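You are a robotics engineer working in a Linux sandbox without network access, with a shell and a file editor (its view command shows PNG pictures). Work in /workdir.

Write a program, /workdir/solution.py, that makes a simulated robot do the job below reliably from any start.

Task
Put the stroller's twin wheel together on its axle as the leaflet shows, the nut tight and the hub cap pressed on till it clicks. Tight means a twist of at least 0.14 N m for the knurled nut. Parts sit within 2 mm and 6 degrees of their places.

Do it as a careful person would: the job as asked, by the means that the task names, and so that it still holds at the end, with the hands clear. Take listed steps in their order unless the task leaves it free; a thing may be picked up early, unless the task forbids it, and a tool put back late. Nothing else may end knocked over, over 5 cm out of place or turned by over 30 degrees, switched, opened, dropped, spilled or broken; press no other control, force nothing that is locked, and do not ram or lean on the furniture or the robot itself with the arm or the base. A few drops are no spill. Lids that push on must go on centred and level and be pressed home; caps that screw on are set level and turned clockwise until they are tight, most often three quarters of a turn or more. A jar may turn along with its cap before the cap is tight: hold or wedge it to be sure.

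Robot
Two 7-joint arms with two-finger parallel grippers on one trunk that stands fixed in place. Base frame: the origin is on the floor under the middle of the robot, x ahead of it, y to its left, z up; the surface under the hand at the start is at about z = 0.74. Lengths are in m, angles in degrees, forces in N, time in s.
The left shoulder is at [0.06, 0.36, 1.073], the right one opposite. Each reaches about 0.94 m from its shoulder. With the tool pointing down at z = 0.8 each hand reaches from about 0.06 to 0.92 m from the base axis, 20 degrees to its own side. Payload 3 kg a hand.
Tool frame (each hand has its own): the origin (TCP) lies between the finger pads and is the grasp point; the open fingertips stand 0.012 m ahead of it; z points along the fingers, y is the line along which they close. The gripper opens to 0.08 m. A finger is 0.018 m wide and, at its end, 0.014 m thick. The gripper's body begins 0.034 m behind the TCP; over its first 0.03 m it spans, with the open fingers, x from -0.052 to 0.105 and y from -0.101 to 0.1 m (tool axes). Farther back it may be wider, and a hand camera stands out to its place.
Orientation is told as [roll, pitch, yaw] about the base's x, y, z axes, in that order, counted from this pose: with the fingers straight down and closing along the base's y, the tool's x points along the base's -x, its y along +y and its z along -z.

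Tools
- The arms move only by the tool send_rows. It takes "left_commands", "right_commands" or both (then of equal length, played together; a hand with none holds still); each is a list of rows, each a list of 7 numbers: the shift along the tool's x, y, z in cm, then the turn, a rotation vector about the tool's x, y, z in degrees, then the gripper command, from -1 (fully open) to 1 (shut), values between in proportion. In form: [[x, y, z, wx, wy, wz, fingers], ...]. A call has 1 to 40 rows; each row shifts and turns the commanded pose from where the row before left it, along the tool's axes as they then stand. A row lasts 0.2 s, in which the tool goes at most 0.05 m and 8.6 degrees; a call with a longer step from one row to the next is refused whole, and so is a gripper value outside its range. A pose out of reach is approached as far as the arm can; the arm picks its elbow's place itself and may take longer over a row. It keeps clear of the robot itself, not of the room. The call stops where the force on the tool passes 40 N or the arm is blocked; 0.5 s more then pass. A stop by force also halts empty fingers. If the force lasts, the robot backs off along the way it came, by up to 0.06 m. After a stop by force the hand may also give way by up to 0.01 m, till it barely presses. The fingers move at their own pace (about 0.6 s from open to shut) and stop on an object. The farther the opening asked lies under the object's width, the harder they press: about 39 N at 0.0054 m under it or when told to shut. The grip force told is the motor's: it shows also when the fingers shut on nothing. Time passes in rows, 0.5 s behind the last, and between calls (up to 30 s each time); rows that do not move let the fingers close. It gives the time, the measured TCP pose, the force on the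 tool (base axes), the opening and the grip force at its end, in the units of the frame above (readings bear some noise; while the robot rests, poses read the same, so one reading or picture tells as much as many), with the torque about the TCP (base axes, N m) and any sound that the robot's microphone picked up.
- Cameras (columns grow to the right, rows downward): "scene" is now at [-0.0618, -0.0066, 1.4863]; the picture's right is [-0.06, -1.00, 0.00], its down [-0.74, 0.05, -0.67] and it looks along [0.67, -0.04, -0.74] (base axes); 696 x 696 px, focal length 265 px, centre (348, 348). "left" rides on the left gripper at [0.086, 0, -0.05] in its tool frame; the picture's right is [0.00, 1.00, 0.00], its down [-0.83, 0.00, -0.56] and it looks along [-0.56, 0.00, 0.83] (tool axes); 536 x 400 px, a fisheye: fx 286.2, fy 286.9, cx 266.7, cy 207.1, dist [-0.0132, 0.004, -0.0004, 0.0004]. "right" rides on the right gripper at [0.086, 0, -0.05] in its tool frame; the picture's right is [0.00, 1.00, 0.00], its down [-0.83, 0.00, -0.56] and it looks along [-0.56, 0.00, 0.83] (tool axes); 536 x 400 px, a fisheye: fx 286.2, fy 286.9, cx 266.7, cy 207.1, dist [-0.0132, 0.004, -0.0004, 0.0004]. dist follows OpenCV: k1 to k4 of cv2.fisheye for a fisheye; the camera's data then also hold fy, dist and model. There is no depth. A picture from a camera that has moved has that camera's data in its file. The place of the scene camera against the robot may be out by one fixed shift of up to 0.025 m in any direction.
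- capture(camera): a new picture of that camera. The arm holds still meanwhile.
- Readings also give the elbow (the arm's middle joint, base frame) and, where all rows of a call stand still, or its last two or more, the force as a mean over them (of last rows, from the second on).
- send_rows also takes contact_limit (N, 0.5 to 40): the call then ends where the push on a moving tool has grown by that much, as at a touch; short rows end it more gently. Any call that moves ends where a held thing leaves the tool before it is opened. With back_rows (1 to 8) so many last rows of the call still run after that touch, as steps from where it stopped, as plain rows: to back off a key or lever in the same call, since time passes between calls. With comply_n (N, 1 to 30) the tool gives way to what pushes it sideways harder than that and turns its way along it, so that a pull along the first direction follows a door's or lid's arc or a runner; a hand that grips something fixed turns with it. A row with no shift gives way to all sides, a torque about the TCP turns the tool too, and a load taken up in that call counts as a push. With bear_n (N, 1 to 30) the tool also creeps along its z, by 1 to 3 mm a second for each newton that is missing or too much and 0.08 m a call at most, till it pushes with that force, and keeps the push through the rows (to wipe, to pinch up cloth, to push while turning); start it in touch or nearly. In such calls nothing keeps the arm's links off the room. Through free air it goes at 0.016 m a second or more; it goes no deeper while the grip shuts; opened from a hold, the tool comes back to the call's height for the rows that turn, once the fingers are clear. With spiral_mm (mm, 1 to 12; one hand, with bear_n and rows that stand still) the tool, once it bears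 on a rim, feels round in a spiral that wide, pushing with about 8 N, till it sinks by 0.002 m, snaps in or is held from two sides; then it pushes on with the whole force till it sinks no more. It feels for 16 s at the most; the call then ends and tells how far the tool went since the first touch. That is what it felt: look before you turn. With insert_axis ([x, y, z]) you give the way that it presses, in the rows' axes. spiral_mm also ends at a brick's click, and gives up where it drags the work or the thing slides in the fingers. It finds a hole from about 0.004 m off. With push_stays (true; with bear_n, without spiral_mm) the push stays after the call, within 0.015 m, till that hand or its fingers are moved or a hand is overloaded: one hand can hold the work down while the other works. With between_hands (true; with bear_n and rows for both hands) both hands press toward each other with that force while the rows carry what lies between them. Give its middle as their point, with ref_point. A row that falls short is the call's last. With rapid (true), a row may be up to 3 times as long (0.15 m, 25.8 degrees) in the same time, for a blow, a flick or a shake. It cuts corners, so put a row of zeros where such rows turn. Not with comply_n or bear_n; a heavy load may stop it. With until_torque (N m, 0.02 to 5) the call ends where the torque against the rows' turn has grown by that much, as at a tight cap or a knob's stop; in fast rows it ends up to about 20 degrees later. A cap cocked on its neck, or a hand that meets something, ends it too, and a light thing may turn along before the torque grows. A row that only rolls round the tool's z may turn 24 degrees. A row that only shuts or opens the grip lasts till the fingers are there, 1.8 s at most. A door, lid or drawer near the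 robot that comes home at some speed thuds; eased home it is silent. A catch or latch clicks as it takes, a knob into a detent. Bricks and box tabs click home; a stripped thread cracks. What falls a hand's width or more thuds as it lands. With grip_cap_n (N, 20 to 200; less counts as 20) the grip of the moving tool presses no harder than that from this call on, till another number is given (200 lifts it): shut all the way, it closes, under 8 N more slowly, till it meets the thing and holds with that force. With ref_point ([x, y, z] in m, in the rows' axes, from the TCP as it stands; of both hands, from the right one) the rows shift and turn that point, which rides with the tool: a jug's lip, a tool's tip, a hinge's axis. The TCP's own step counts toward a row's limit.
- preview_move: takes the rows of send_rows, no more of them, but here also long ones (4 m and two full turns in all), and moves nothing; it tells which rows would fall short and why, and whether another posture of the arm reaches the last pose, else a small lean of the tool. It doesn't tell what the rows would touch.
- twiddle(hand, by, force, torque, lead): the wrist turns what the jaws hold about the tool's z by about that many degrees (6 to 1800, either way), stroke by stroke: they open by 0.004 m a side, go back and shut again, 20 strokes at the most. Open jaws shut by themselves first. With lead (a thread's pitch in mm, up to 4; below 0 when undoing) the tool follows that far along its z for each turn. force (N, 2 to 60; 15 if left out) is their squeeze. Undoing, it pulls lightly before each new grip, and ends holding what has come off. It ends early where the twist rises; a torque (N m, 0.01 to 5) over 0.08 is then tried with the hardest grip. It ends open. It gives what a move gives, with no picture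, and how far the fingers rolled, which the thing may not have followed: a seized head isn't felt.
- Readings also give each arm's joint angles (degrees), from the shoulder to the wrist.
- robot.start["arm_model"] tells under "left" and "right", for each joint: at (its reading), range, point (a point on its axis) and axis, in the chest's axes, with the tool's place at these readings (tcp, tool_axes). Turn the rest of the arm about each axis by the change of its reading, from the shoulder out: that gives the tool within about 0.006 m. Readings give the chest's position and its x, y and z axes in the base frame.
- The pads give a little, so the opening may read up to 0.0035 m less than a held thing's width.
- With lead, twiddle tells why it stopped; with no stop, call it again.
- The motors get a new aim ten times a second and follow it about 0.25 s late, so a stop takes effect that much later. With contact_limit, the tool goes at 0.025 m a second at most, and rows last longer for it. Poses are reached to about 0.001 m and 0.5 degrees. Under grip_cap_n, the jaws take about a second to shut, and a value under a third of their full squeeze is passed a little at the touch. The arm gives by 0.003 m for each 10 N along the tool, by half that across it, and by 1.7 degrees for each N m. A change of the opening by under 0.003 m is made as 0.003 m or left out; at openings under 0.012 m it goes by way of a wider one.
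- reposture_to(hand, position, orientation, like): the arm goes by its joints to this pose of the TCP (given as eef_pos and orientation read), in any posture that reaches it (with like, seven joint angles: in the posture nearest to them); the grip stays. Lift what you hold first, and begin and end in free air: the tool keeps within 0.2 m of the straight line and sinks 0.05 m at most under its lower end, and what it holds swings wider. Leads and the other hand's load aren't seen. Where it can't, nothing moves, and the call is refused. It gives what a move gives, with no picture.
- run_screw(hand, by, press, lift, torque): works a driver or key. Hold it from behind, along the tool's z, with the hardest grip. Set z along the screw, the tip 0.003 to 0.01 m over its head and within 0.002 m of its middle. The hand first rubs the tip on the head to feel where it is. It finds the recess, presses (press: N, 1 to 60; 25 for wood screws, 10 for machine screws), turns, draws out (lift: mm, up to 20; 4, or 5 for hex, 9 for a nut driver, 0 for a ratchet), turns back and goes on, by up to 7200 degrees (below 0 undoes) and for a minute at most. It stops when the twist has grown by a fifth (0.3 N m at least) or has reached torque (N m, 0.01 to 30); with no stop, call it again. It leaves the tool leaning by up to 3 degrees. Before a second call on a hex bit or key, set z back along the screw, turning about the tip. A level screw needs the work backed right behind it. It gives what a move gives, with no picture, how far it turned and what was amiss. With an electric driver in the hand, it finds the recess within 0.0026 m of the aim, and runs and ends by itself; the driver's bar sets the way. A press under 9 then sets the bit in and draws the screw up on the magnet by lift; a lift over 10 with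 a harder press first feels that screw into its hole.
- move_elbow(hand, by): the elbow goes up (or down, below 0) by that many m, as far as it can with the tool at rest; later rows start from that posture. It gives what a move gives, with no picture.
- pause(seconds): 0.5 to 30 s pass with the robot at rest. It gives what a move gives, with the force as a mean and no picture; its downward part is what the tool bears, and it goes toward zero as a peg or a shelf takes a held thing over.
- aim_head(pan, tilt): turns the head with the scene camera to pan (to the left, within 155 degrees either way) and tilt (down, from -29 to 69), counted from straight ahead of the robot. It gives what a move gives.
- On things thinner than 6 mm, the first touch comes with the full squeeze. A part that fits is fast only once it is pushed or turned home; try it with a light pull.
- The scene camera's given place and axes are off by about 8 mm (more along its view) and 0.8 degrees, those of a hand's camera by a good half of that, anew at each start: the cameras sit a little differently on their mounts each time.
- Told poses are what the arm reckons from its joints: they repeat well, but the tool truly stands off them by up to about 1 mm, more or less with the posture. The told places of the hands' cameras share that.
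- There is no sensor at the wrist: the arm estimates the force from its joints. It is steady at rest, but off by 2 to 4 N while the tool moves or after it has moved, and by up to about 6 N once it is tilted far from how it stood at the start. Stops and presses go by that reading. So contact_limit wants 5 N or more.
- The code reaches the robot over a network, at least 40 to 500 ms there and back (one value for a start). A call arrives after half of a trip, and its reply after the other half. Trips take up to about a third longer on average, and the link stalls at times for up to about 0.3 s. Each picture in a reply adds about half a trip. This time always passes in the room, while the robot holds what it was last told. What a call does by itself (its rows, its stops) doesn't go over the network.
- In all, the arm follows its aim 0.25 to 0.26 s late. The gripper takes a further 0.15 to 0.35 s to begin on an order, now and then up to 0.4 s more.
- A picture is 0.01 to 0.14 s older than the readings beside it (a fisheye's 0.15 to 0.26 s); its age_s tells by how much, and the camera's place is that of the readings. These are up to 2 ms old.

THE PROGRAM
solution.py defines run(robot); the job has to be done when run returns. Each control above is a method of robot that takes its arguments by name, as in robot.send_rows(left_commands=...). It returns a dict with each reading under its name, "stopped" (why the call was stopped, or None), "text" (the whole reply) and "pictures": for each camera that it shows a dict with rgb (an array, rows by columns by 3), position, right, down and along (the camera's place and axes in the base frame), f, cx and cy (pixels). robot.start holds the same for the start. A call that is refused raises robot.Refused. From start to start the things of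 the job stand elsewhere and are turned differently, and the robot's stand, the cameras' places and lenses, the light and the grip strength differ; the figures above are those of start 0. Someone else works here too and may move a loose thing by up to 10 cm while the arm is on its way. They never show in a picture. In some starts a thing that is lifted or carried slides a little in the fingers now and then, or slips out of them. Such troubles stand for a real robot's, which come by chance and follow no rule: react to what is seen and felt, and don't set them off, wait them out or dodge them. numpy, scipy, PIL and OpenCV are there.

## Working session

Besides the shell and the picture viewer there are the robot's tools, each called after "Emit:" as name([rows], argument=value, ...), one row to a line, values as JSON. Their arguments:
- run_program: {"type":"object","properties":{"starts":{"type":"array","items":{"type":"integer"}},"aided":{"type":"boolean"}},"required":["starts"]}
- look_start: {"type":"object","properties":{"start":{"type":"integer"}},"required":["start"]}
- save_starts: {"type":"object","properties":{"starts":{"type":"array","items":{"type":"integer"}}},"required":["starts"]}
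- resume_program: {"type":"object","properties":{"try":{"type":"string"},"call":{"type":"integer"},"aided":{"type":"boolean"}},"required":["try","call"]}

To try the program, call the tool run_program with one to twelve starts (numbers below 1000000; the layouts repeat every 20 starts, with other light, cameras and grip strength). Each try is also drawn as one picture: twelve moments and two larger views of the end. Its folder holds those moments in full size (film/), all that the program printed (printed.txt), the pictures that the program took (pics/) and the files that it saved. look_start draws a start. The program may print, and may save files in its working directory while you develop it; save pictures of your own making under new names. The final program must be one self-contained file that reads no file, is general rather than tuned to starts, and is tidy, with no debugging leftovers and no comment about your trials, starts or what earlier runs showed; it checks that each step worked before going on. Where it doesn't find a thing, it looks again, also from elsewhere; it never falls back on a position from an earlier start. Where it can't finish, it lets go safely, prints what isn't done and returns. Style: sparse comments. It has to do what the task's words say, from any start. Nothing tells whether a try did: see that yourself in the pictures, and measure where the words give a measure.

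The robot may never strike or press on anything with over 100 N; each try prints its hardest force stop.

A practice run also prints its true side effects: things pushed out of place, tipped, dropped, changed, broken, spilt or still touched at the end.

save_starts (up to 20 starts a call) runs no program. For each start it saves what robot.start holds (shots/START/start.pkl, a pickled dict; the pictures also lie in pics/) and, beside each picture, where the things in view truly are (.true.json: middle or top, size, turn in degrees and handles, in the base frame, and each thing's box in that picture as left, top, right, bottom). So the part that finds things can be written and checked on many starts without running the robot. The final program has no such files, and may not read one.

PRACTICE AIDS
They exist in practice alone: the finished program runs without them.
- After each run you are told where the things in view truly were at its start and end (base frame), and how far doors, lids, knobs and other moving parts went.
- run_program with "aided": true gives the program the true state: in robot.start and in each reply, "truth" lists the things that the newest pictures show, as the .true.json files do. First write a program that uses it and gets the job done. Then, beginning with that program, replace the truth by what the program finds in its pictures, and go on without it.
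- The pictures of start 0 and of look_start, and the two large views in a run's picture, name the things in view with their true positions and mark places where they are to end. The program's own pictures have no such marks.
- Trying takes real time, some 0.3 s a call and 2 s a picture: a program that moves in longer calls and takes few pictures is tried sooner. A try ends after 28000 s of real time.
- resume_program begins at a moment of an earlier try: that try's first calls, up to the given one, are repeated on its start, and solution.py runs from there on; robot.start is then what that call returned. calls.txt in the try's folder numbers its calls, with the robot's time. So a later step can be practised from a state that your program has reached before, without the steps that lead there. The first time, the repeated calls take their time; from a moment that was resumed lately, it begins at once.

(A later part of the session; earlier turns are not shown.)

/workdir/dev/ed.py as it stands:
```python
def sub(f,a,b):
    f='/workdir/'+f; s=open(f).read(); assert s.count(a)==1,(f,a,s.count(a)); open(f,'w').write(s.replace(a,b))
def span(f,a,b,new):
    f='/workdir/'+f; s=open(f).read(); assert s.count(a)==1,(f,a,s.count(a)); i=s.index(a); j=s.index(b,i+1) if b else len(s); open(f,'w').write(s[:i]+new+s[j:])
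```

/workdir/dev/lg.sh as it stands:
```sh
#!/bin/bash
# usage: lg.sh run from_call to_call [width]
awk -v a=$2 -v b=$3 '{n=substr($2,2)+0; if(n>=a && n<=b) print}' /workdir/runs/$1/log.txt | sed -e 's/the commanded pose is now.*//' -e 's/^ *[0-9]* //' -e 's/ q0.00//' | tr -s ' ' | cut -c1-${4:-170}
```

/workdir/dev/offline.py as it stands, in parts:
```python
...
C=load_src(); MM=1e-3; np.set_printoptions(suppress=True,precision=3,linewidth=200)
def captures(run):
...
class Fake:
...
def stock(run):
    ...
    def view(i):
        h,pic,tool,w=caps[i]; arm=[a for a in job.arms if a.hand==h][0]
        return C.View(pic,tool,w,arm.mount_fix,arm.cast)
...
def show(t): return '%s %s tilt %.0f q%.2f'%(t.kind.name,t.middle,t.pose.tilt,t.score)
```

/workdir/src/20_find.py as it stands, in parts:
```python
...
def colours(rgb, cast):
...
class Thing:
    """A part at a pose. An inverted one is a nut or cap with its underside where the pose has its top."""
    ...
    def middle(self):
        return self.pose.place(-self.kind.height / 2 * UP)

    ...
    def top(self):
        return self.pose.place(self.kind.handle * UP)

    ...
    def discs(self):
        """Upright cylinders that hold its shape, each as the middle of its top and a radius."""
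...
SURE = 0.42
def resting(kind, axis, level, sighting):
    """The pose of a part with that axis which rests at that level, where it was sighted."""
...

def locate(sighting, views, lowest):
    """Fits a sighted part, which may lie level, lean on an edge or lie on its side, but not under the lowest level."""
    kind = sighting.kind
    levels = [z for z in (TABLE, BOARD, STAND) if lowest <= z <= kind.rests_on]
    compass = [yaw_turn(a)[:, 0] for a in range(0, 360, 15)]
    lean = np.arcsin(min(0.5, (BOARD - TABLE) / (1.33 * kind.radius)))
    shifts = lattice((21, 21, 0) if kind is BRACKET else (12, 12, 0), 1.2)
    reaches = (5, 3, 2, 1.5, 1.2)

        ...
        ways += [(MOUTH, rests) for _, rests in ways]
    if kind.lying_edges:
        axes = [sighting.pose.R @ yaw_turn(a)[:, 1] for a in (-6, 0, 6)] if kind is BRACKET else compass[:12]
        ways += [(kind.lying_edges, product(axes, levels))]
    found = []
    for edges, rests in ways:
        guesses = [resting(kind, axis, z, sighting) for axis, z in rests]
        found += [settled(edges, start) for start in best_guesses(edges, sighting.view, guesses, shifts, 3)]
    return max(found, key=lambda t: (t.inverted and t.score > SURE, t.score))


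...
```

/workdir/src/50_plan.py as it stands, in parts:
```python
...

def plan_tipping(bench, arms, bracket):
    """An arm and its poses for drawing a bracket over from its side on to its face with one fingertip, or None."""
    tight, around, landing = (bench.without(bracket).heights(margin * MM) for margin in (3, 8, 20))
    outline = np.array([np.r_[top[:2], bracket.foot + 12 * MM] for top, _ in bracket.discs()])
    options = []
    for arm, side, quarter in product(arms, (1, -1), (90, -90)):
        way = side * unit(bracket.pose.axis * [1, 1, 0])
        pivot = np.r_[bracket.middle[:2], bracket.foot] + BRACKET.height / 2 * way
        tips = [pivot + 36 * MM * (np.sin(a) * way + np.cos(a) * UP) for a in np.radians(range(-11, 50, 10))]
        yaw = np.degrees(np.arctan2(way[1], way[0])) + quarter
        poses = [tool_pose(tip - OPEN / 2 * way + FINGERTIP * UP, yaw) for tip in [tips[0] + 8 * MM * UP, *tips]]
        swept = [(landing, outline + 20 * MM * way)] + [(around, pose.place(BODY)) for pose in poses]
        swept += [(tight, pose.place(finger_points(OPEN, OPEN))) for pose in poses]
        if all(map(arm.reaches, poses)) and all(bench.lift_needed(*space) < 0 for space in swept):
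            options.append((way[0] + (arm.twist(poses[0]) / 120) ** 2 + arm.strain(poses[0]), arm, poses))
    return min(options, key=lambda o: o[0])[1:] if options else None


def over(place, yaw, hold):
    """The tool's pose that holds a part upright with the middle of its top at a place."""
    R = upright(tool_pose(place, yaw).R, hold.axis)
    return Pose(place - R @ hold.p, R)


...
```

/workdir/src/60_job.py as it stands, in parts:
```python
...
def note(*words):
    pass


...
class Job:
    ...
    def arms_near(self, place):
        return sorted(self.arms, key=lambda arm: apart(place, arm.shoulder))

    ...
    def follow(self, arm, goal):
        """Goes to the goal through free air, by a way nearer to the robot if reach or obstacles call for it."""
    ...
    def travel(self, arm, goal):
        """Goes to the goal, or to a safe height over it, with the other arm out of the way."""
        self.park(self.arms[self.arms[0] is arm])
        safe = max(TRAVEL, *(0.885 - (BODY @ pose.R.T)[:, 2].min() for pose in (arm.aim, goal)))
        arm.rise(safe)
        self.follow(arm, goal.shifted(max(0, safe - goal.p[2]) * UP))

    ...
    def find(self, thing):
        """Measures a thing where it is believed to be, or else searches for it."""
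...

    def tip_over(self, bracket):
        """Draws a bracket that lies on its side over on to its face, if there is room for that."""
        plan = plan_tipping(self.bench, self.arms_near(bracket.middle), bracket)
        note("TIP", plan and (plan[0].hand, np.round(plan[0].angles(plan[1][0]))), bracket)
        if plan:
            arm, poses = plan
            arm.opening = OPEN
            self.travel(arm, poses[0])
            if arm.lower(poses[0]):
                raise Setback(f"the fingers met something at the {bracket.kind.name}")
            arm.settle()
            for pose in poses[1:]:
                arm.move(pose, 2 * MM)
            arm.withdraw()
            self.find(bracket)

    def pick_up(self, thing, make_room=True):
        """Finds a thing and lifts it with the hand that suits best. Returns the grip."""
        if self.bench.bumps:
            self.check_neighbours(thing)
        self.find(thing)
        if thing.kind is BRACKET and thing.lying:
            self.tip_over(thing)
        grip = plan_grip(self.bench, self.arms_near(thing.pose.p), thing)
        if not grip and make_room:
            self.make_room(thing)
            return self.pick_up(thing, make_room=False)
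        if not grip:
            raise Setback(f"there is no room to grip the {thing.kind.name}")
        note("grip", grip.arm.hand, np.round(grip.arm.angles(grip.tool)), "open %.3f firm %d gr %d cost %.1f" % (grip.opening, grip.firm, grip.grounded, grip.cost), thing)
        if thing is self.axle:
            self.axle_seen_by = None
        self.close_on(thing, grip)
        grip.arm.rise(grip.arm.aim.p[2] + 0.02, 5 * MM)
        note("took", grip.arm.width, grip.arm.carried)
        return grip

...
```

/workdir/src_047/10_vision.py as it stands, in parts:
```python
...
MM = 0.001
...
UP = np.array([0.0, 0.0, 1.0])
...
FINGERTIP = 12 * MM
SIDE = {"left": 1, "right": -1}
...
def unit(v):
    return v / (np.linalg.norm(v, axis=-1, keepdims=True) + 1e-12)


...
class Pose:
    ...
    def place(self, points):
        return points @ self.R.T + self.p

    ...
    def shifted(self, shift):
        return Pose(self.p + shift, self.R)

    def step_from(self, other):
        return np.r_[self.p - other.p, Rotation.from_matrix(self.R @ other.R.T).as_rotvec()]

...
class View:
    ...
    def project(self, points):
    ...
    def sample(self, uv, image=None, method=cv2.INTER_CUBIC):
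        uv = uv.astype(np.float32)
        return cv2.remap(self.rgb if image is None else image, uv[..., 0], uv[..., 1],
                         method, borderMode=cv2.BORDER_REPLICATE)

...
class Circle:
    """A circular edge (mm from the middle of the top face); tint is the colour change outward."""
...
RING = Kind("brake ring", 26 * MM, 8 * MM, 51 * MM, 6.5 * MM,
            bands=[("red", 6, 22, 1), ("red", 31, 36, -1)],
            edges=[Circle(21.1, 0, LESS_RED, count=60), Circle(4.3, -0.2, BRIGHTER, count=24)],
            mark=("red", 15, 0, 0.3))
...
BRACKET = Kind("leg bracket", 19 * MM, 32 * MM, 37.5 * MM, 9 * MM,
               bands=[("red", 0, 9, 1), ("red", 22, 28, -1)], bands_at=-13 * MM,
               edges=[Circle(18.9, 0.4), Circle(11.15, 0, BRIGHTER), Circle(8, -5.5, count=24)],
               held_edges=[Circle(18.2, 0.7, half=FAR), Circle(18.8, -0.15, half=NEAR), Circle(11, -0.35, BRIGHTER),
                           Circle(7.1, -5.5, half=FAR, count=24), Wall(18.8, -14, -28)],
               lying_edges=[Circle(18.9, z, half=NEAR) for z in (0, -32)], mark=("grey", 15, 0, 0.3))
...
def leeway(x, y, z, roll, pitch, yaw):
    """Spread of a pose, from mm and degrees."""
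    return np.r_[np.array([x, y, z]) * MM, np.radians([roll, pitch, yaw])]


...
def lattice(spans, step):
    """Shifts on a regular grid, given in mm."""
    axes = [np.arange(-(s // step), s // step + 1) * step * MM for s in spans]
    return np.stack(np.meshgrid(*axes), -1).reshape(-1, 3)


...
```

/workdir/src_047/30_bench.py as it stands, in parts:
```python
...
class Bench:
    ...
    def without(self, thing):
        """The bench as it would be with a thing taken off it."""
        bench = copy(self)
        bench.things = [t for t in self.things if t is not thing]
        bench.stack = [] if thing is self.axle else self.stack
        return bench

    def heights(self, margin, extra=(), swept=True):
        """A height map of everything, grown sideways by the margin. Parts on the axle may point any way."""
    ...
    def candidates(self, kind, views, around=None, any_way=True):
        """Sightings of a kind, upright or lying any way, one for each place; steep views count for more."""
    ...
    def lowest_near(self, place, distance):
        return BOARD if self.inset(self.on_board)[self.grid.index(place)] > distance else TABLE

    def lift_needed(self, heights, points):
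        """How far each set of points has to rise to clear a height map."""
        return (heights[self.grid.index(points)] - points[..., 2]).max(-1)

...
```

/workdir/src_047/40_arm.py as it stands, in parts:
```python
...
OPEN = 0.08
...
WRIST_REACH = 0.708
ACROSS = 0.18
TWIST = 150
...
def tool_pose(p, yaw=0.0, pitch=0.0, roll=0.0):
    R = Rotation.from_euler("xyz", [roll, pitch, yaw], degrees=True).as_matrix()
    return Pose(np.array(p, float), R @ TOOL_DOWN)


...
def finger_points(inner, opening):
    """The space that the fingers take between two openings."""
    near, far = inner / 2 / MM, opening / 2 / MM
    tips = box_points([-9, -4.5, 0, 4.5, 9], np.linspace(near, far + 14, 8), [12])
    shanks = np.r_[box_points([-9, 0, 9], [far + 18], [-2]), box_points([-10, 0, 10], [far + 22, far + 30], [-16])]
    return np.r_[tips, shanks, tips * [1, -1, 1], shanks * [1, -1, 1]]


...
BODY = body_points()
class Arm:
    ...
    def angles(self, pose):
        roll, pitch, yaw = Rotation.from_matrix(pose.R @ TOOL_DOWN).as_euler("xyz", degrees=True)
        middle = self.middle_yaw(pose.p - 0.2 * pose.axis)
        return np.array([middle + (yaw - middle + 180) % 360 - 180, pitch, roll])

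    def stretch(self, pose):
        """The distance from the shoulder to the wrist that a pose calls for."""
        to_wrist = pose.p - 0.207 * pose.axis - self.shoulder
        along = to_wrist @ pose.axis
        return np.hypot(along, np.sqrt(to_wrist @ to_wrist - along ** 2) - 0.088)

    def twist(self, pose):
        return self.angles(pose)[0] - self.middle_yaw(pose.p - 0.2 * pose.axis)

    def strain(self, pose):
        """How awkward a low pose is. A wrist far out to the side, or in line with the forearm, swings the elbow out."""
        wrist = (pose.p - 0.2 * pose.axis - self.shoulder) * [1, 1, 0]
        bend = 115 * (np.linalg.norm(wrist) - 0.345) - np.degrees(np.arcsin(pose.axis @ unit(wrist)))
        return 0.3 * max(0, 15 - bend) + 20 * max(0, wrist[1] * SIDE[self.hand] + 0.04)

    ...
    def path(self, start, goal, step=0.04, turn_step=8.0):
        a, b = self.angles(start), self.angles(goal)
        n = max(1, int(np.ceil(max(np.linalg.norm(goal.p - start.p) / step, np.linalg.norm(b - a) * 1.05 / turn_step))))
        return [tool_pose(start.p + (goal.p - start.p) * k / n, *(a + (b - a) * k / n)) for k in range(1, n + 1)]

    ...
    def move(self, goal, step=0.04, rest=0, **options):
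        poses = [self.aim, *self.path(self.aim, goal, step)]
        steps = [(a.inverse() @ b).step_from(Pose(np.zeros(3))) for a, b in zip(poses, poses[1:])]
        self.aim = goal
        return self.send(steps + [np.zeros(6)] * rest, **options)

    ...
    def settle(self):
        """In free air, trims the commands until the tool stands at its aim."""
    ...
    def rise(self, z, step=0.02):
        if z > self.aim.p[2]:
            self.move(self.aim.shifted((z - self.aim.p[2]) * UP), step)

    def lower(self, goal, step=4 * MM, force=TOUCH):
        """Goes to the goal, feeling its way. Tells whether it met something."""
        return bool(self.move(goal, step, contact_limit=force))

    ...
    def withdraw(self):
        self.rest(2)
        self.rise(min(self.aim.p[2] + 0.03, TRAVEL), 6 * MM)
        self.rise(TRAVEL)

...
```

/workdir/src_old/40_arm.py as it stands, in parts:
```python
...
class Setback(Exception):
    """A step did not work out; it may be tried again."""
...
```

```bash
cd /workdir; bash dev/lg.sh 053_start1004 999 1006 260; cat src/40_arm.py
```

```text
#999 p190 inspect [nut 0.464,-0.133,0.7538 t90 q0.63 err 1.5,-0.4,0.8 T90 axleyaw [-91.0]] [nut 0.486,-0.073,0.7560 t0 q0.08 err 24.1,59.6,3.0 T90 axleyaw [-91.0]]
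#999 p190 grip left [-104. 36. 0.] open 0.045 firm 0 gr 0 cost 19.5 [nut 0.464,-0.133,0.7538 t90 q0.69 err 1.5,-0.4,0.8 T90 axleyaw [-91.0]]
#1002 p190 posture [ -1. -11. -2. 146. -0. 45. -92.] [ 0.2 -0.1 -0.1]
#1004 p190 posture [ 38. 3. -4. 133. -20. 54. -50.] [ 0.1 -0.1 0.2]
#1005 p190 !! ['left hand out of reach, approached as far as the arm can']
#1005 p190 SETBACK the left hand could not reach its aim
# ---------------------------------------------------------------- the arms

OPEN = 0.08
TRAVEL = 0.92
WRIST_REACH = 0.708
ACROSS = 0.18
TWIST = 150
TOUCH = 7


def tool_pose(p, yaw=0.0, pitch=0.0, roll=0.0):
    R = Rotation.from_euler("xyz", [roll, pitch, yaw], degrees=True).as_matrix()
    return Pose(np.array(p, float), R @ TOOL_DOWN)


def box_points(x, y, z):
    return np.stack(np.meshgrid(x, y, z), -1).reshape(-1, 3) * MM


def finger_points(inner, opening):
    """The space that the fingers take between two openings."""
    near, far = inner / 2 / MM, opening / 2 / MM
    tips = box_points([-9, -4.5, 0, 4.5, 9], np.linspace(near, far + 14, 8), [12])
    shanks = np.r_[box_points([-9, 0, 9], [far + 18], [-2]), box_points([-10, 0, 10], [far + 22, far + 30], [-16])]
    return np.r_[tips, shanks, tips * [1, -1, 1], shanks * [1, -1, 1]]


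def body_points():
    palm = box_points(np.linspace(-56, 105, 12), np.linspace(-101, 101, 15), [-34])
    flanks = np.r_[box_points([-56, 112], np.linspace(-101, 101, 15), [-64, -95]),
                   box_points(np.linspace(-56, 105, 12), [-101, 101], [-64, -95])]
    phi = np.radians(np.arange(0, 360, 10))
    wrist = [np.c_[r * np.cos(phi), r * np.sin(phi), np.full(36, z)] * MM
             for r, z in ((60, -120), (60, -140), (110, -160), (130, -180), (140, -210), (140, -250))]
    return np.concatenate([palm, flanks, *wrist])


BODY = body_points()


class Arm:
    def __init__(self, robot, hand, readings):
        self.robot, self.hand, self.readings = robot, hand, readings
        self.shoulder = SHOULDER[hand]
        self.aim = self.pose
        self.opening = OPEN
        self.mount_fix, self.cast = np.zeros(6), None
        self.thing, self.hold, self.span = None, None, 0.0
        self.heard = ""
        self.home = tool_pose([0.5, 0.38 * SIDE[hand], 0.98], -90 * SIDE[hand])

    def read(self, name):
        return self.readings[f"{self.hand}_{name}"]

    @property
    def pose(self):
        roll, pitch, yaw = self.read("orientation")
        return tool_pose(self.read("eef_pos"), yaw, pitch, roll)

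    @property
    def width(self):
        return self.read("grip_width")

    @property
    def carried(self):
        """The held thing, where it is now."""
        return Thing(self.thing.kind, self.pose @ self.hold)

    def middle_yaw(self, p):
        """The yaw at which the wrist is in the middle of its range."""
        return np.degrees(np.arctan2(p[1] - self.shoulder[1], p[0] - self.shoulder[0])) - 45 * SIDE[self.hand]

    def angles(self, pose):
        roll, pitch, yaw = Rotation.from_matrix(pose.R @ TOOL_DOWN).as_euler("xyz", degrees=True)
        middle = self.middle_yaw(pose.p - 0.2 * pose.axis)
        return np.array([middle + (yaw - middle + 180) % 360 - 180, pitch, roll])

    def stretch(self, pose):
        """The distance from the shoulder to the wrist that a pose calls for."""
        to_wrist = pose.p - 0.207 * pose.axis - self.shoulder
        along = to_wrist @ pose.axis
        return np.hypot(along, np.sqrt(to_wrist @ to_wrist - along ** 2) - 0.088)

    def twist(self, pose):
        return self.angles(pose)[0] - self.middle_yaw(pose.p - 0.2 * pose.axis)

    def strain(self, pose):
        """How awkward a low pose is. A wrist far out to the side, or in line with the forearm, swings the elbow out."""
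        wrist = (pose.p - 0.2 * pose.axis - self.shoulder) * [1, 1, 0]
        bend = 115 * (np.linalg.norm(wrist) - 0.345) - np.degrees(np.arcsin(pose.axis @ unit(wrist)))
        return 0.3 * max(0, 15 - bend) + 20 * max(0, wrist[1] * SIDE[self.hand] + 0.04)

    def reaches(self, pose):
        return (self.stretch(pose) <= WRIST_REACH and abs(self.twist(pose)) <= TWIST + 1
                and pose.p[1] * SIDE[self.hand] > -ACROSS)

    def path(self, start, goal, step=0.04, turn_step=8.0):
        a, b = self.angles(start), self.angles(goal)
        n = max(1, int(np.ceil(max(np.linalg.norm(goal.p - start.p) / step, np.linalg.norm(b - a) * 1.05 / turn_step))))
        return [tool_pose(start.p + (goal.p - start.p) * k / n, *(a + (b - a) * k / n)) for k in range(1, n + 1)]

    def call(self, control, **arguments):
        """Runs one of the robot's controls. Returns why it stopped early, if it did."""
        try:
            reply = control(**arguments)
        except self.robot.Refused as refusal:
            self.aim = self.pose
            raise Refusal(f"the robot refused a move ({refusal})") from refusal
        self.readings.update(reply)
        self.heard += reply.get("heard") or ""
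        if reply["stopped"]:
            self.aim = self.pose
        if self.thing and not self.holds():
            thing, self.thing = self.thing, None
            thing.lose((self.pose @ self.hold).p)
            raise Setback(f"the {thing.kind.name} slipped out of the fingers")
        return reply["stopped"]

    def send(self, steps, **options):
        """Plays steps, each a shift and a turn in the tool's axes."""
        fingers = float(np.clip(1 - 2 * self.opening / OPEN, -1, 1))
        rows = [[*map(float, 100 * s[:3]), *map(float, np.degrees(s[3:])), fingers] for s in np.array(steps)]
        for first in range(0, len(rows), 40):
            stopped = self.call(self.robot.send_rows, **{f"{self.hand}_commands": rows[first:first + 40]}, **options)
            if "out of reach" in self.readings["text"]:
                self.aim = self.pose
                raise Setback(f"the {self.hand} hand could not reach its aim")
            if stopped:
                return stopped
        return None

    def lift_elbow(self):
        self.call(self.robot.move_elbow, hand=self.hand, by=0.1)

    def straighten(self):
        """In free air, brings an elbow that has drifted sideways back over the line to the wrist."""
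        joints = np.array(self.read("joint angles"))
        if abs(joints[2]) > 15:
            wrist = self.aim.p - 0.2 * self.aim.axis - self.shoulder
            upright = np.array([-SIDE[self.hand] * np.degrees(np.arctan2(wrist[1], wrist[0])), 0])
            joints[[0, 2]] = upright + 0.3 * (upright - joints[[0, 2]])
            with suppress(Refusal):
                self.call(self.robot.reposture_to, hand=self.hand, position=self.aim.p.tolist(),
                          orientation=self.angles(self.aim)[::-1].tolist(), like=joints.tolist())
            note("   posture", np.round(self.read("joint angles")), np.round((self.pose.p - self.aim.p) / MM, 1))

    def move(self, goal, step=0.04, rest=0, **options):
        poses = [self.aim, *self.path(self.aim, goal, step)]
        steps = [(a.inverse() @ b).step_from(Pose(np.zeros(3))) for a, b in zip(poses, poses[1:])]
        self.aim = goal
        return self.send(steps + [np.zeros(6)] * rest, **options)

    def rest(self, rows=1, **options):
        return self.send(np.zeros((rows, 6)), **options)

    def settle(self):
        """In free air, trims the commands until the tool stands at its aim."""
        for gain in (0.8, 0.5, 0.4, 0.3, 0.3):
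            error = (self.pose.inverse() @ self.aim).step_from(Pose(np.zeros(3)))
            off, askew = np.linalg.norm(error[:3] * [1, 1, 0.4]), np.degrees(np.linalg.norm(error[3:]))
            if off > 0.012 or askew > 5:
                self.aim = self.pose
                raise Setback(f"the {self.hand} hand fell short of its aim")
            if off < 0.35 * MM and askew < 0.7:
                return
            self.send([gain * error * np.repeat([1, askew > 0.4], 3), np.zeros(6)])

    def rise(self, z, step=0.02):
        if z > self.aim.p[2]:
            self.move(self.aim.shifted((z - self.aim.p[2]) * UP), step)

    def lower(self, goal, step=4 * MM, force=TOUCH):
        """Goes to the goal, feeling its way. Tells whether it met something."""
        return bool(self.move(goal, step, contact_limit=force))

    def bear(self, steps, force, **options):
        self.send(steps, bear_n=force, **options)
        self.aim = self.pose

    def feel_round(self, width):
        """Bears down and feels for a hole in a spiral of that many mm."""
        self.bear(np.zeros((2, 6)), 7, spiral_mm=width, insert_axis=(-UP @ self.aim.R).tolist())

    def jaws(self, opening):
        self.opening = min(opening, OPEN)
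        self.rest(2)

    def holds(self):
        return abs(self.width - self.span) < 4 * MM

    def clasp(self, thing):
        """Shuts the jaws on a thing that stands between them. They centre it and square it up."""
        kind, opening = thing.kind, self.opening
        hold, self.span = self.pose.inverse() @ thing.pose, thing.width(self.pose)
        self.jaws(0)
        if not self.holds():
            width = self.width
            self.jaws(opening)
            raise Setback(f"the fingers closed to {width / MM:.0f} mm on the {kind.name}")
        middle = Thing(kind, hold).middle * [1, 0, 1]
        R = hold.R if thing.upward(self.pose) @ hold.axis > 0 else hold.R * [1, -1, -1]
        axis = unit(R[:, 2] * ([1, 0, 1] if self.span == kind.width else [0, 1, 0]))
        self.thing, self.hold = thing, Pose(middle + kind.height / 2 * axis, turn(swing(R[:, 2], axis)) @ R)

    def unclasp(self):
        if self.thing:
            self.thing.pose, self.thing.inverted = self.carried.pose, False
            self.thing = None
        self.jaws(self.span + 11 * MM)

    def withdraw(self):
        self.rest(2)
        self.rise(min(self.aim.p[2] + 0.03, TRAVEL), 6 * MM)
        self.rise(TRAVEL)

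    def let_go(self):
        """Opens and draws back. The cap can cling to a pad, so the fingers first slide down its wall."""
        wipe = self.thing and self.thing.kind is CAP and angle(self.aim.axis, -UP) < 25
        self.unclasp()
        if wipe:
            self.lower(self.aim.shifted(-7 * MM * UP), 0.8 * MM, 8)
        self.withdraw()

    def look(self):
        self.rest(2)
        picture = self.robot.capture(camera=self.hand)["pictures"][self.hand]
        return View(picture, self.pose, self.width, self.mount_fix, self.cast)
```

```bash
cd /workdir; grep -nE "SETBACK|==|grip |laid|COAX|thread|DROP|drop|ROOM|inspect|sighting" runs/053_start1008/log.txt | sed -e 's/ q0.00//' | tr -s ' ' | cut -c1-220 | head -24; ls runs/053_start1008 | head; cat dev/crop.py | head -30
```

```text
9: 101 #77 p19 inspect [wheel 0.577,0.068,0.8035 t6 q0.99 err 0.5,-1.7,-0.5 T6]
10: 101 #77 p19 grip left [ 0. -6. -0.] open 0.026 firm 1 gr 0 cost 0.4 [wheel 0.577,0.068,0.8035 t6 err 0.5,-1.7,-0.5 T6]
13: 135 #95 p20 laid [ 0.63 0.2 -0.25] [0. 0. 0.] [wheel 0.473,0.080,0.7968 t0 err -103.4,10.2,-7.2 T6]
14: 146 #105 p22 inspect [wheel 0.473,0.080,0.7970 t0 q1.00 err -0.0,-1.4,-0.0 T0]
15: 146 #105 p22 == brake ring
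19: 166 #122 p26 inspect [ring 0.545,-0.105,0.7440 t0 q0.60 err -0.7,0.2,-0.0 T0]
20: 166 #122 p26 grip right [70. 0. -0.] open 0.069 firm 1 gr 0 cost 0.0 [ring 0.545,-0.105,0.7440 t0 q0.79 err -0.7,0.2,-0.0 T0]
23: 195 #138 p27 DROP [ring 0.511,0.002,0.9105 t0 err -34.9,107.2,166.5 T0]
25: 197 #139 p27 SETBACK the brake ring slipped out of the fingers
45: 245 #178 p37 inspect
47: 253 #186 p39 inspect
55: 319 #241 p53 inspect [wheel 0.473,0.079,0.7970 t0 q0.87 err 0.1,-1.5,-0.0 T0]
56: 319 #241 p53 grip left [-80. 0. -0.] open 0.026 firm 1 gr 0 cost 0.0 [wheel 0.473,0.079,0.7970 t0 err 0.1,-1.5,-0.0 T0]
61: 362 #263 p54 laid [0.4 0.08 0.69] [-80. -0. 0.] [wheel 0.444,-0.088,0.7977 t0 err -28.7,-168.8,0.7 T0]
62: 380 #280 p58 sighting [ring 0.566,0.061,0.7540 t0 q0.80 err 8.0,-1.6,-12.0 T90]
63: 388 #287 p60 inspect [ring 0.559,0.061,0.7545 t21 q0.15 err 0.8,-1.8,-11.5 T90]
64: 396 #294 p62 inspect [ring 0.550,0.060,0.7557 t25 q0.17 err -7.9,-3.0,-10.3 T90]
65: 407 #303 p64 inspect [wheel 0.806,-0.179,0.7630 t0 q1.02 err -0.9,0.1,-0.0 T0]
66: 407 #303 p64 grip right [60. 0. 0.] open 0.053 firm 1 gr 0 cost 0.0 [wheel 0.806,-0.179,0.7630 t0 q0.70 err -0.9,0.1,-0.0 T0]
70: 451 #326 p65 laid [-0.36 0.45 -0.25] [60. 0. 0.] [wheel 0.716,-0.323,0.7628 t0 err -91.4,-144.5,-0.2 T0]
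73: 517 #385 p81 sighting [ring 0.566,0.058,0.7540 t0 q0.76 err 8.0,-4.7,-12.0 T90]
74: 517 #385 p81 SETBACK the brake ring is not to be found
95: 567 #425 p91 inspect [ring 0.553,0.065,0.7611 t34 q0.37 err -4.7,2.0,-4.9 T90]
96: 574 #432 p93 inspect [ring 0.565,0.054,0.7540 t0 q0.23 err 7.3,-9.5,-12.0 T90]
calls.txt
film
film.png
log.txt
pics
printed.txt
solution.py
tap.pkl
import sys,glob,cv2,numpy as np
from data import sheet,label
ims=[]
for a in sys.argv[3:]:
    run,p,*box=a.split(':')
    f=sorted(glob.glob(f'/workdir/runs/{run}/pics/*.png')); f=[x for x in f if not x.split('/')[-1].startswith('000_')]
    import pickle
    log=pickle.load(open(f'/workdir/runs/{run}/tap.pkl','rb')) if not ims or run!=last else log; last=run
    pics=[list(r['pictures'].values())[0]['rgb'] for n,k,r in log if n=='capture']
    im=np.ascontiguousarray(pics[int(p)][:,:,::-1])
    if box:
        x,y,h=map(int,box); im=im[max(y-h,0):y+h,max(x-h,0):x+h]
    s=int(sys.argv[2]); im=cv2.resize(im,(s*im.shape[1]//im.shape[0],s),interpolation=cv2.INTER_CUBIC)
    ims.append(label(im,a[4:]))
W=max(i.shape[1] for i in ims); ims=[cv2.copyMakeBorder(i,0,0,0,W-i.shape[1],0) for i in ims]
sheet(ims,int(sys.argv[1]),'/tmp/a.png')
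```

```bash
cd /workdir/dev; export OMP_NUM_THREADS=1; python3 crop.py 3 400 053_start1008:58 053_start1008:59 053_start1008:60 053_start1008:61 053_start1008:90 053_start1008:91; cat offline.py | head -70
```

```text
import sys; sys.path.insert(0,'/workdir/dev')
from data import *
C=load_src(); MM=1e-3; np.set_printoptions(suppress=True,precision=3,linewidth=200)
def captures(run):
    log=pickle.load(open(f'/workdir/runs/{run}/tap.pkl','rb'))
    out=[]
    for n,(name,k,r) in enumerate(log):
        if name=='capture':
            h=k['camera']; pr=log[n-1][2]
            ro,pi,ya=pr[h+'_orientation']; pic=r['pictures'][h]; pic['truth']=r.get('truth')
            out.append((h,pic,C.tool_pose(pr[h+'_eef_pos'],ya,pi,ro),pr[h+'_grip_width']))
    return log,out
class Fake:
    pass
def stock(run):
    log,caps=captures(run); rb=Fake(); rb.start=log[0][2]
    job=C.Job(rb); job.k=0
    def view(i):
        h,pic,tool,w=caps[i]; arm=[a for a in job.arms if a.hand==h][0]
        return C.View(pic,tool,w,arm.mount_fix,arm.cast)
    def vf(arm,place,yaw):
        job.k+=1; assert caps[job.k-1][0]==arm.hand; return view(job.k-1)
    job.view_from=vf; job.view=view; job.caps=caps
    job.take_stock(*C.SURVEYS[0])
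    return job
def show(t): return '%s %s tilt %.0f q%.2f'%(t.kind.name,t.middle,t.pose.tilt,t.score)
```

View /tmp/a.png

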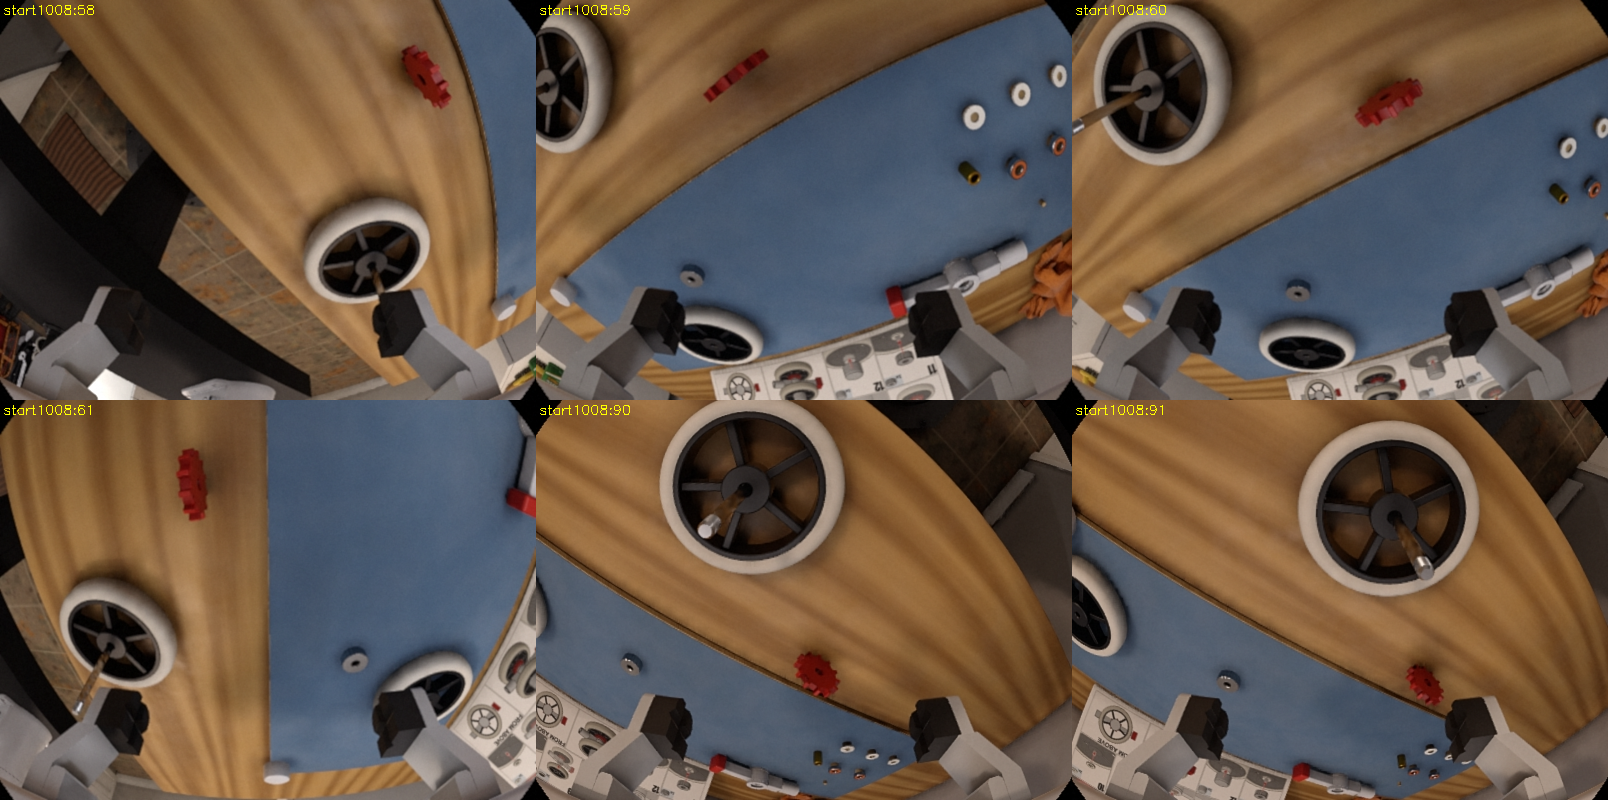

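```bash
cd /workdir/dev; export OMP_NUM_THREADS=1; cat > /tmp/t.py <<'E'
import sys; sys.path.insert(0,'/workdir/dev')
from offline import *
log,caps=captures('053_start1004')
for n in range(1000,1008):
    name,k,r=log[n]
    print(n,name,{a:(len(b) if isinstance(b,list) else b) for a,b in k.items()}, r['left_eef_pos'], r['left_orientation'], r['left_joint angles'], r['right_eef_pos'])
print(log[1005][2]['text'][:500])
print(log[0][2]['arm_model']['left'] if 'arm_model' in log[0][2] else '')
E
python3 /tmp/t.py | cut -c1-1500; cat build.py | head -40; cat drop_tail.py
```

```text
1000 send_rows {'right_commands': 4} [0.4998, 0.3799, 0.9801] [-0.2, -0.1, -90.1] [-2.1, -10.7, -0.5, 145.4, -0.1, 45.5, -92.7] [0.5022, -0.2652, 0.95]
1001 send_rows {'right_commands': 4} [0.5, 0.3799, 0.9799] [-0.2, -0.1, -90.1] [-2.1, -10.7, -0.5, 145.4, -0.1, 45.5, -92.7] [0.499, -0.3801, 0.9798]
1002 reposture_to {'hand': 'right', 'position': 3, 'orientation': 3, 'like': 7} [0.4999, 0.38, 0.98] [-0.2, -0.1, -90.1] [-2.1, -10.7, -0.5, 145.4, -0.1, 45.5, -92.7] [0.5002, -0.3801, 0.9799]
1003 send_rows {'left_commands': 7} [0.4817, 0.1235, 0.95] [0.1, 18.2, -96.6] [12.2, 3.7, 21.9, 132.5, -21.6, 54.6, -48.2] [0.5, -0.3798, 0.9802]
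1004 reposture_to {'hand': 'left', 'position': 3, 'orientation': 3, 'like': 7} [0.4819, 0.1234, 0.9502] [0.1, 17.9, -96.6] [38.3, 3.3, -4.4, 132.8, -19.5, 53.9, -49.8] [0.5, -0.3803, 0.9801]
1005 send_rows {'left_commands': 7} [0.4665, -0.0902, 0.9248] [0.1, 33.0, -102.5] [54.2, 32.5, 1.1, 93.5, -24.8, 78.9, -37.0] [0.5, -0.3804, 0.98]
1006 send_rows {'left_commands': 6} [0.4827, 0.1449, 0.9526] [0.0, 16.4, -96.7] [36.3, 1.0, -5.1, 135.4, -18.8, 52.1, -52.7] [0.5002, -0.3799, 0.98]
1007 send_rows {'left_commands': 6} [0.5002, 0.3803, 0.9799] [-0.1, -0.2, -89.9] [25.1, -12.1, -28.0, 145.4, -7.6, 45.6, -86.9] [0.5003, -0.3802, 0.9797]
time_s: 1490.8
left_eef_pos: [0.4665, -0.0902, 0.9248]
left_orientation: [0.1, 33.0, -102.5]
left_wrist_force: [-1.8, 0.5, 1.6]
left_moment: [-0.27, 0.11, -0.11]
left_grip_width: 0.0796
left_grasp_force: 0.0
left_joint angles: [54.2, 32.5, 1.1, 93.5, -24.8, 78.9, -37.0]
left_elbow: [0.1991, 0.1649, 1.2949]
left hand out of reach, approached as far as the arm can: row 6 (row 6: the arm would meet the other arm; short by 0.006 m and 0.0 degrees)
right_eef_pos: [0.5, -0.3804, 0.98]
right_orientatio
{'at': [-0.6, -15.85, 4.79, 133.49, 1.5, 62.3, 3.27], 'range': [[-164.0, 164.0], [-99.0, 99.0], [-164.0, 164.0], [6.0, 174.0], [-164.0, 164.0], [-33.0, 179.0], [-209.0, 119.0]], 'point': [[0.06, 0.36, 0.0], [0.06, 0.36, 0.0], [-0.0263, 0.3591, 0.304], [0.0529, 0.353, 0.3264], [0.4305, 0.329, 0.2211], [0.4305, 0.329, 0.2211], [0.5183, 0.3239, 0.1141]], 'axis': [[0.0, 0.0, -1.0], [-0.0104, 0.9999, 0.0], [0.2731, 0.0029, -0.962], [0.0699, 0.9973, 0.0228], [-0.884, 0.0513, 0.4646], [0.0578, 0.9983, -0.0004], [-0.0003, 0.0004, 1.0]], 'slides': [False, False, False, False, False, False, False], 'tcp': [0.5184, 0.3238, 0.0141], 'tool_axes': [[-1.0, 0.0008, -0.0003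], [0.0008, 1.0, -0.0004], [0.0003, -0.0004, -1.0]]}
import glob,sys,re
src='\n\n'.join(open(f).read() for f in sorted(glob.glob('/workdir/src/[0-9]*.py')))
if len(sys.argv)>1 and sys.argv[1]=='final':
    src=re.sub(r'def note\(\*words\):\n    pass\n\n\n','',src)
    src=re.sub(r'(?m)^ *note\(.*\n','',src)
    src=src.replace('except TROUBLES as trouble:\n            self.recover()','except TROUBLES:\n            self.recover()')
else:
    src+=open('/workdir/dev/debug_tail.py').read()
    for extra in sys.argv[1:]: src+=open('/workdir/dev/'+extra+'_tail.py').read()
compile(src,'solution.py','exec')
open('/workdir/solution.py','w').write(src)
print(len(src.splitlines()),'lines')


_S['limit'], _S['flagw'] = 1900, 260
_DROPS = {'leg bracket': 1, 'loose wheel': 1, 'brake ring': 1, 'hub cap': 1, 'knurled nut': 1}
_travel = Job.travel
def _drop_travel(self, arm, goal):
    name = arm.thing and arm.thing.kind.name
    if name and _DROPS.get(name, 0) > 0 and self.bench.next_kind is arm.thing.kind and not self.on_axle(arm.carried):
        _DROPS[name] -= 1
        rng = _S.setdefault('rng', np.random.default_rng(int(abs(self.arms[0].mount_fix[0]) * 1e9)))
        if name == 'knurled nut':
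            spot = self.bench.free_spots(arm.thing, arm.hand, 0)[0]
            _travel(self, arm, tool_pose(np.r_[spot[:2], 0.93], -90 * SIDE[arm.hand] + rng.uniform(-20, 20), rng.uniform(60, 80)))
            low = max(self.bench.lift_needed(self.bench.without(arm.thing).heights(0.01), arm.aim.place(BODY)) + 0.015, 0.83 - arm.aim.p[2])
            arm.lower(arm.aim.shifted(low * UP), 5 * MM, 10)
            nxt = arm.aim
        elif rng.random() < 0.4:
            arm.rise(arm.aim.p[2] + rng.uniform(0.02, 0.08)); nxt = arm.aim.shifted(0.04 * UP)
        else:
            safe = max(TRAVEL, *(0.885 - (BODY @ pose.R.T)[:, 2].min() for pose in (arm.aim, goal)))
            arm.rise(safe); way = arm.path(arm.aim, goal.shifted(max(0, safe - goal.p[2]) * UP), 0.03)
            k = int(rng.uniform(0, 0.6) * len(way))
            if k: _travel(self, arm, way[k - 1])
            nxt = way[min(k + 2, len(way) - 1)]
        note('DROP', arm.carried)
        arm.opening = arm.span + 7 * MM
        arm.move(nxt, 0.03, rest=4)
    _travel(self, arm, goal)
Job.travel = _drop_travel
```

```bash
cd /workdir/dev; export OMP_NUM_THREADS=1; cat > /tmp/e.py <<'E'
import sys; sys.path.insert(0,'/workdir/dev')
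from ed import *
sub('src/40_arm.py','''        self.heard = ""
        self.home''','''        self.heard = ""
        self.goal, self.missed = self.aim, []
        self.home''')
sub('src/40_arm.py','''        return (self.stretch(pose) <= WRIST_REACH and abs(self.twist(pose)) <= TWIST + 1
                and pose.p[1] * SIDE[self.hand] > -ACROSS)
''','''        across = max(-p[1] * SIDE[self.hand] for p in (pose.p, pose.p - 0.25 * pose.axis))
        tried = any(np.linalg.norm(pose.step_from(miss) / leeway(50, 50, 50, 25, 25, 25)) < 1 for miss in self.missed)
        return self.stretch(pose) <= WRIST_REACH and abs(self.twist(pose)) <= TWIST + 1 and across < ACROSS and not tried
''')
sub('src/40_arm.py','''                self.aim = self.pose
                raise Setback(f"the {self.hand} hand could not reach its aim")''','''                self.fall_short()''')
sub('src/40_arm.py','''                self.aim = self.pose
                raise Setback(f"the {self.hand} hand fell short of its aim")''','''                self.fall_short()''')
sub('src/40_arm.py','''    def lift_elbow(self):''','''    def fall_short(self):
        """Gives up the present goal, and keeps later plans away from it."""
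        self.aim, self.missed = self.pose, self.missed[-3:] + [self.goal]
        raise Setback(f"the {self.hand} hand fell short of its aim")

    def lift_elbow(self):''')
sub('src/60_job.py','''        arm.rise(safe)
        self.follow(arm, goal.shifted''','''        arm.goal = goal
        arm.rise(safe)
        self.follow(arm, goal.shifted''')
sub('src/20_find.py','''def locate(sighting, views, lowest):''','''def ring_on_edge(guesses, views):
    """A brake ring that stands on its teeth, as the upright disc that looks reddest in all views."""
    disc = np.concatenate([Circle(radius, -4).points(UP)[0] for radius in (14, 22)])
    shifts, found = lattice((30, 30, 0), 2), []
    for guess in guesses:
        points = guess.place(disc)[:, None] + shifts
        red = np.mean([colours(v.sample(v.project(points)), v.cast)["red"].mean(0) for v in views], 0)
        found.append(Thing(RING, guess.shifted(shifts[red.argmax()]), red.max() - 0.4))
    return max(found, key=lambda t: t.score)


def locate(sighting, views, lowest):''')
sub('src/20_find.py','''    return max(found, key=lambda t: (t.inverted''','''    if kind is RING and all(t.score <= SURE for t in found):
        return ring_on_edge([resting(kind, axis, z, sighting) for axis, z in product(compass[:12], levels)], views)
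    return max(found, key=lambda t: (t.inverted''')
span('src/50_plan.py','def plan_tipping','def over(','''def plan_tipping(bench, arms, part):
    """An arm and its poses for tipping a part from its side on to its face with one fingertip, or None.

    The bracket is drawn over by the leading finger, the ring pushed over by the trailing one.
    """
    tight, around, landing = (bench.without(part).heights(margin * MM) for margin in (3, 8, 20))
    outline = np.array([np.r_[top[:2], part.foot + 12 * MM] for top, _ in part.discs()])
    options = []
    for arm, side, quarter in product(arms, (1, -1), (90, -90)):
        way = side * unit(part.pose.axis * [1, 1, 0])
        pivot = np.r_[part.middle[:2], part.foot] + part.kind.height / 2 * way
        tips = [pivot + 36 * MM * (np.sin(a) * way + np.cos(a) * UP) for a in np.radians(range(-11, 50, 10))]
        if part.kind is RING:
            tips = [pivot + (ahead * way + 40 * UP) * MM for ahead in (50, 70, 90)]
        yaw = np.degrees(np.arctan2(way[1], way[0])) + quarter
        poses = [tool_pose(tip - OPEN / 2 * way + FINGERTIP * UP, yaw) for tip in [tips[0] + 8 * MM * UP, *tips]]
        fallen = outline + part.kind.radius * way
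        swept = [(landing, fallen)] * (part.kind is BRACKET) + [(around, pose.place(BODY)) for pose in poses]
        swept += [(tight, pose.place(finger_points(OPEN, OPEN))) for pose in poses]
        if all(map(arm.reaches, poses)) and all(bench.lift_needed(*space) < 0 for space in swept):
            cost = way[0] + 3 * (bench.lift_needed(landing, fallen) > -3 * MM) + (arm.twist(poses[0]) / 120) ** 2
            options.append((cost + arm.strain(poses[0]), arm, poses))
    return min(options, key=lambda o: o[0])[1:] if options else None


''')
span('src/60_job.py','    def tip_over','    def pick_up','''    def tip_over(self, part):
        """Tips a part that lies on its side over on to its face, if there is room for that."""
        plan = plan_tipping(self.bench, self.arms_near(part.middle), part)
        note("TIP", plan and (plan[0].hand, np.round(plan[0].angles(plan[1][0]))), part)
        if plan:
            arm, poses = plan
            arm.opening = OPEN
            self.travel(arm, poses[0])
            if arm.lower(poses[0]):
                raise Setback(f"the fingers met something at the {part.kind.name}")
            arm.settle()
            for pose in poses[1:]:
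                arm.move(pose, 2 * MM)
            arm.withdraw()
            self.find(part)

''')
sub('src/60_job.py','if thing.kind is BRACKET and thing.lying:','if thing.kind in (BRACKET, RING) and thing.lying:')
E
cat ed.py; python3 /tmp/e.py; cd ..; python3 dev/build.py; grep -n "def plan_tipping" -A3 src/50_plan.py; grep -n "def over" -A2 src/50_plan.py; grep -n "def pick_up" -B2 -A2 src/60_job.py
cat > /tmp/t.py <<'E'
import sys; sys.path.insert(0,'/workdir/dev')
from offline import *
import time
job=stock('053_start1008')
for a in (58,60,34,36,90):
    views=[job.view(a),job.view(a+1)]
    tr=[t for t in job.caps[a][1]['truth'] if 'ring' in t['name']]
    ring=[t for t in job.bench.things if t.kind is C.RING][0]
    b=job.bench.without(ring).without(job.axle)
    t0=time.time()
    for s in b.candidates(C.RING,views,np.array([0.56,0.06,0.75]))[:3]:
        t=C.locate(s,views,job.bench.lowest_near(s.pose.p,0.04))
        print(a,show(t),t.pose.axis,'%.1fs'%(time.time()-t0))
    print(tr)
E
cd dev; python3 /tmp/t.py | cut -c1-400
```

```text
def sub(f,a,b):
    f='/workdir/'+f; s=open(f).read(); assert s.count(a)==1,(f,a,s.count(a)); open(f,'w').write(s.replace(a,b))
def span(f,a,b,new):
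    f='/workdir/'+f; s=open(f).read(); assert s.count(a)==1,(f,a,s.count(a)); i=s.index(a); j=s.index(b,i+1) if b else len(s); open(f,'w').write(s[:i]+new+s[j:])
2057 lines
116:def plan_tipping(bench, arms, part):
117-    """An arm and its poses for tipping a part from its side on to its face with one fingertip, or None.
118-
119-    The bracket is drawn over by the leading finger, the ring pushed over by the trailing one.
141:def over(place, yaw, hold):
142-    """The tool's pose that holds a part upright with the middle of its top at a place."""
143-    R = upright(tool_pose(place, yaw).R, hold.axis)
317-            self.find(part)
318-
319:    def pick_up(self, thing, make_room=True):
320-        """Finds a thing and lifts it with the hand that suits best. Returns the grip."""
321-        if self.bench.bumps:
58 brake ring [0.558 0.061 0.766] tilt 90 q0.60 [1. 0. 0.] 1.0s
[{'name': 'brake ring', 'centre': [0.558, 0.063, 0.766], 'size': [0.052, 0.052, 0.008], 'yaw': 94.0, 'tilt': 90, 'foot_top_z': [0.73, 0.802]}, {'name': 'ball bearing', 'centre': [0.743, 0.245, 0.761], 'size': [0.022, 0.022, 0.007], 'yaw': -90.0, 'tilt': 0, 'foot_top_z': [0.758, 0.765]}, {'name': 'ball bearing', 'centre': [0.743, 0.305, 0.761], 'size': [0.022, 0.022, 0.007], 'yaw': -90.0, 'tilt': 0
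60 brake ring [0.558 0.062 0.766] tilt 90 q0.59 [1. 0. 0.] 0.9s
[{'name': 'brake ring', 'centre': [0.558, 0.063, 0.766], 'size': [0.052, 0.052, 0.008], 'yaw': 94.0, 'tilt': 90, 'foot_top_z': [0.73, 0.802]}, {'name': 'ball bearing', 'centre': [0.743, 0.245, 0.761], 'size': [0.022, 0.022, 0.007], 'yaw': -90.0, 'tilt': 0, 'foot_top_z': [0.758, 0.765]}, {'name': 'ball bearing', 'centre': [0.743, 0.305, 0.761], 'size': [0.022, 0.022, 0.007], 'yaw': -90.0, 'tilt': 0
34 brake ring [0.501 0.045 0.766] tilt 90 q0.59 [-0.5    0.866  0.   ] 0.9s
[{'name': 'brake ring', 'centre': [0.497, 0.05, 0.77], 'size': [0.052, 0.052, 0.008], 'yaw': 105.0, 'tilt': 0, 'foot_top_z': [0.766, 0.774]}]
36 brake ring [0.497 0.049 0.769] tilt 1 q0.62 [-0.006 -0.009  1.   ] 0.4s
[{'name': 'brake ring', 'centre': [0.497, 0.05, 0.77], 'size': [0.052, 0.052, 0.008], 'yaw': 105.0, 'tilt': 0, 'foot_top_z': [0.766, 0.774]}, {'name': 'ball bearing', 'centre': [0.743, 0.245, 0.761], 'size': [0.022, 0.022, 0.007], 'yaw': -90.0, 'tilt': 0, 'foot_top_z': [0.758, 0.765]}, {'name': 'ball bearing', 'centre': [0.743, 0.305, 0.761], 'size': [0.022, 0.022, 0.007], 'yaw': -90.0, 'tilt': 0,
90 brake ring [0.557 0.062 0.766] tilt 90 q0.60 [1. 0. 0.] 0.9s
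[{'name': 'brake ring', 'centre': [0.558, 0.063, 0.766], 'size': [0.052, 0.052, 0.008], 'yaw': 94.0, 'tilt': 90, 'foot_top_z': [0.73, 0.802]}, {'name': 'ball bearing', 'centre': [0.743, 0.245, 0.761], 'size': [0.022, 0.022, 0.007], 'yaw': -90.0, 'tilt': 0, 'foot_top_z': [0.758, 0.765]}, {'name': 'ball bearing', 'centre': [0.743, 0.305, 0.761], 'size': [0.022, 0.022, 0.007], 'yaw': -90.0, 'tilt': 0
```

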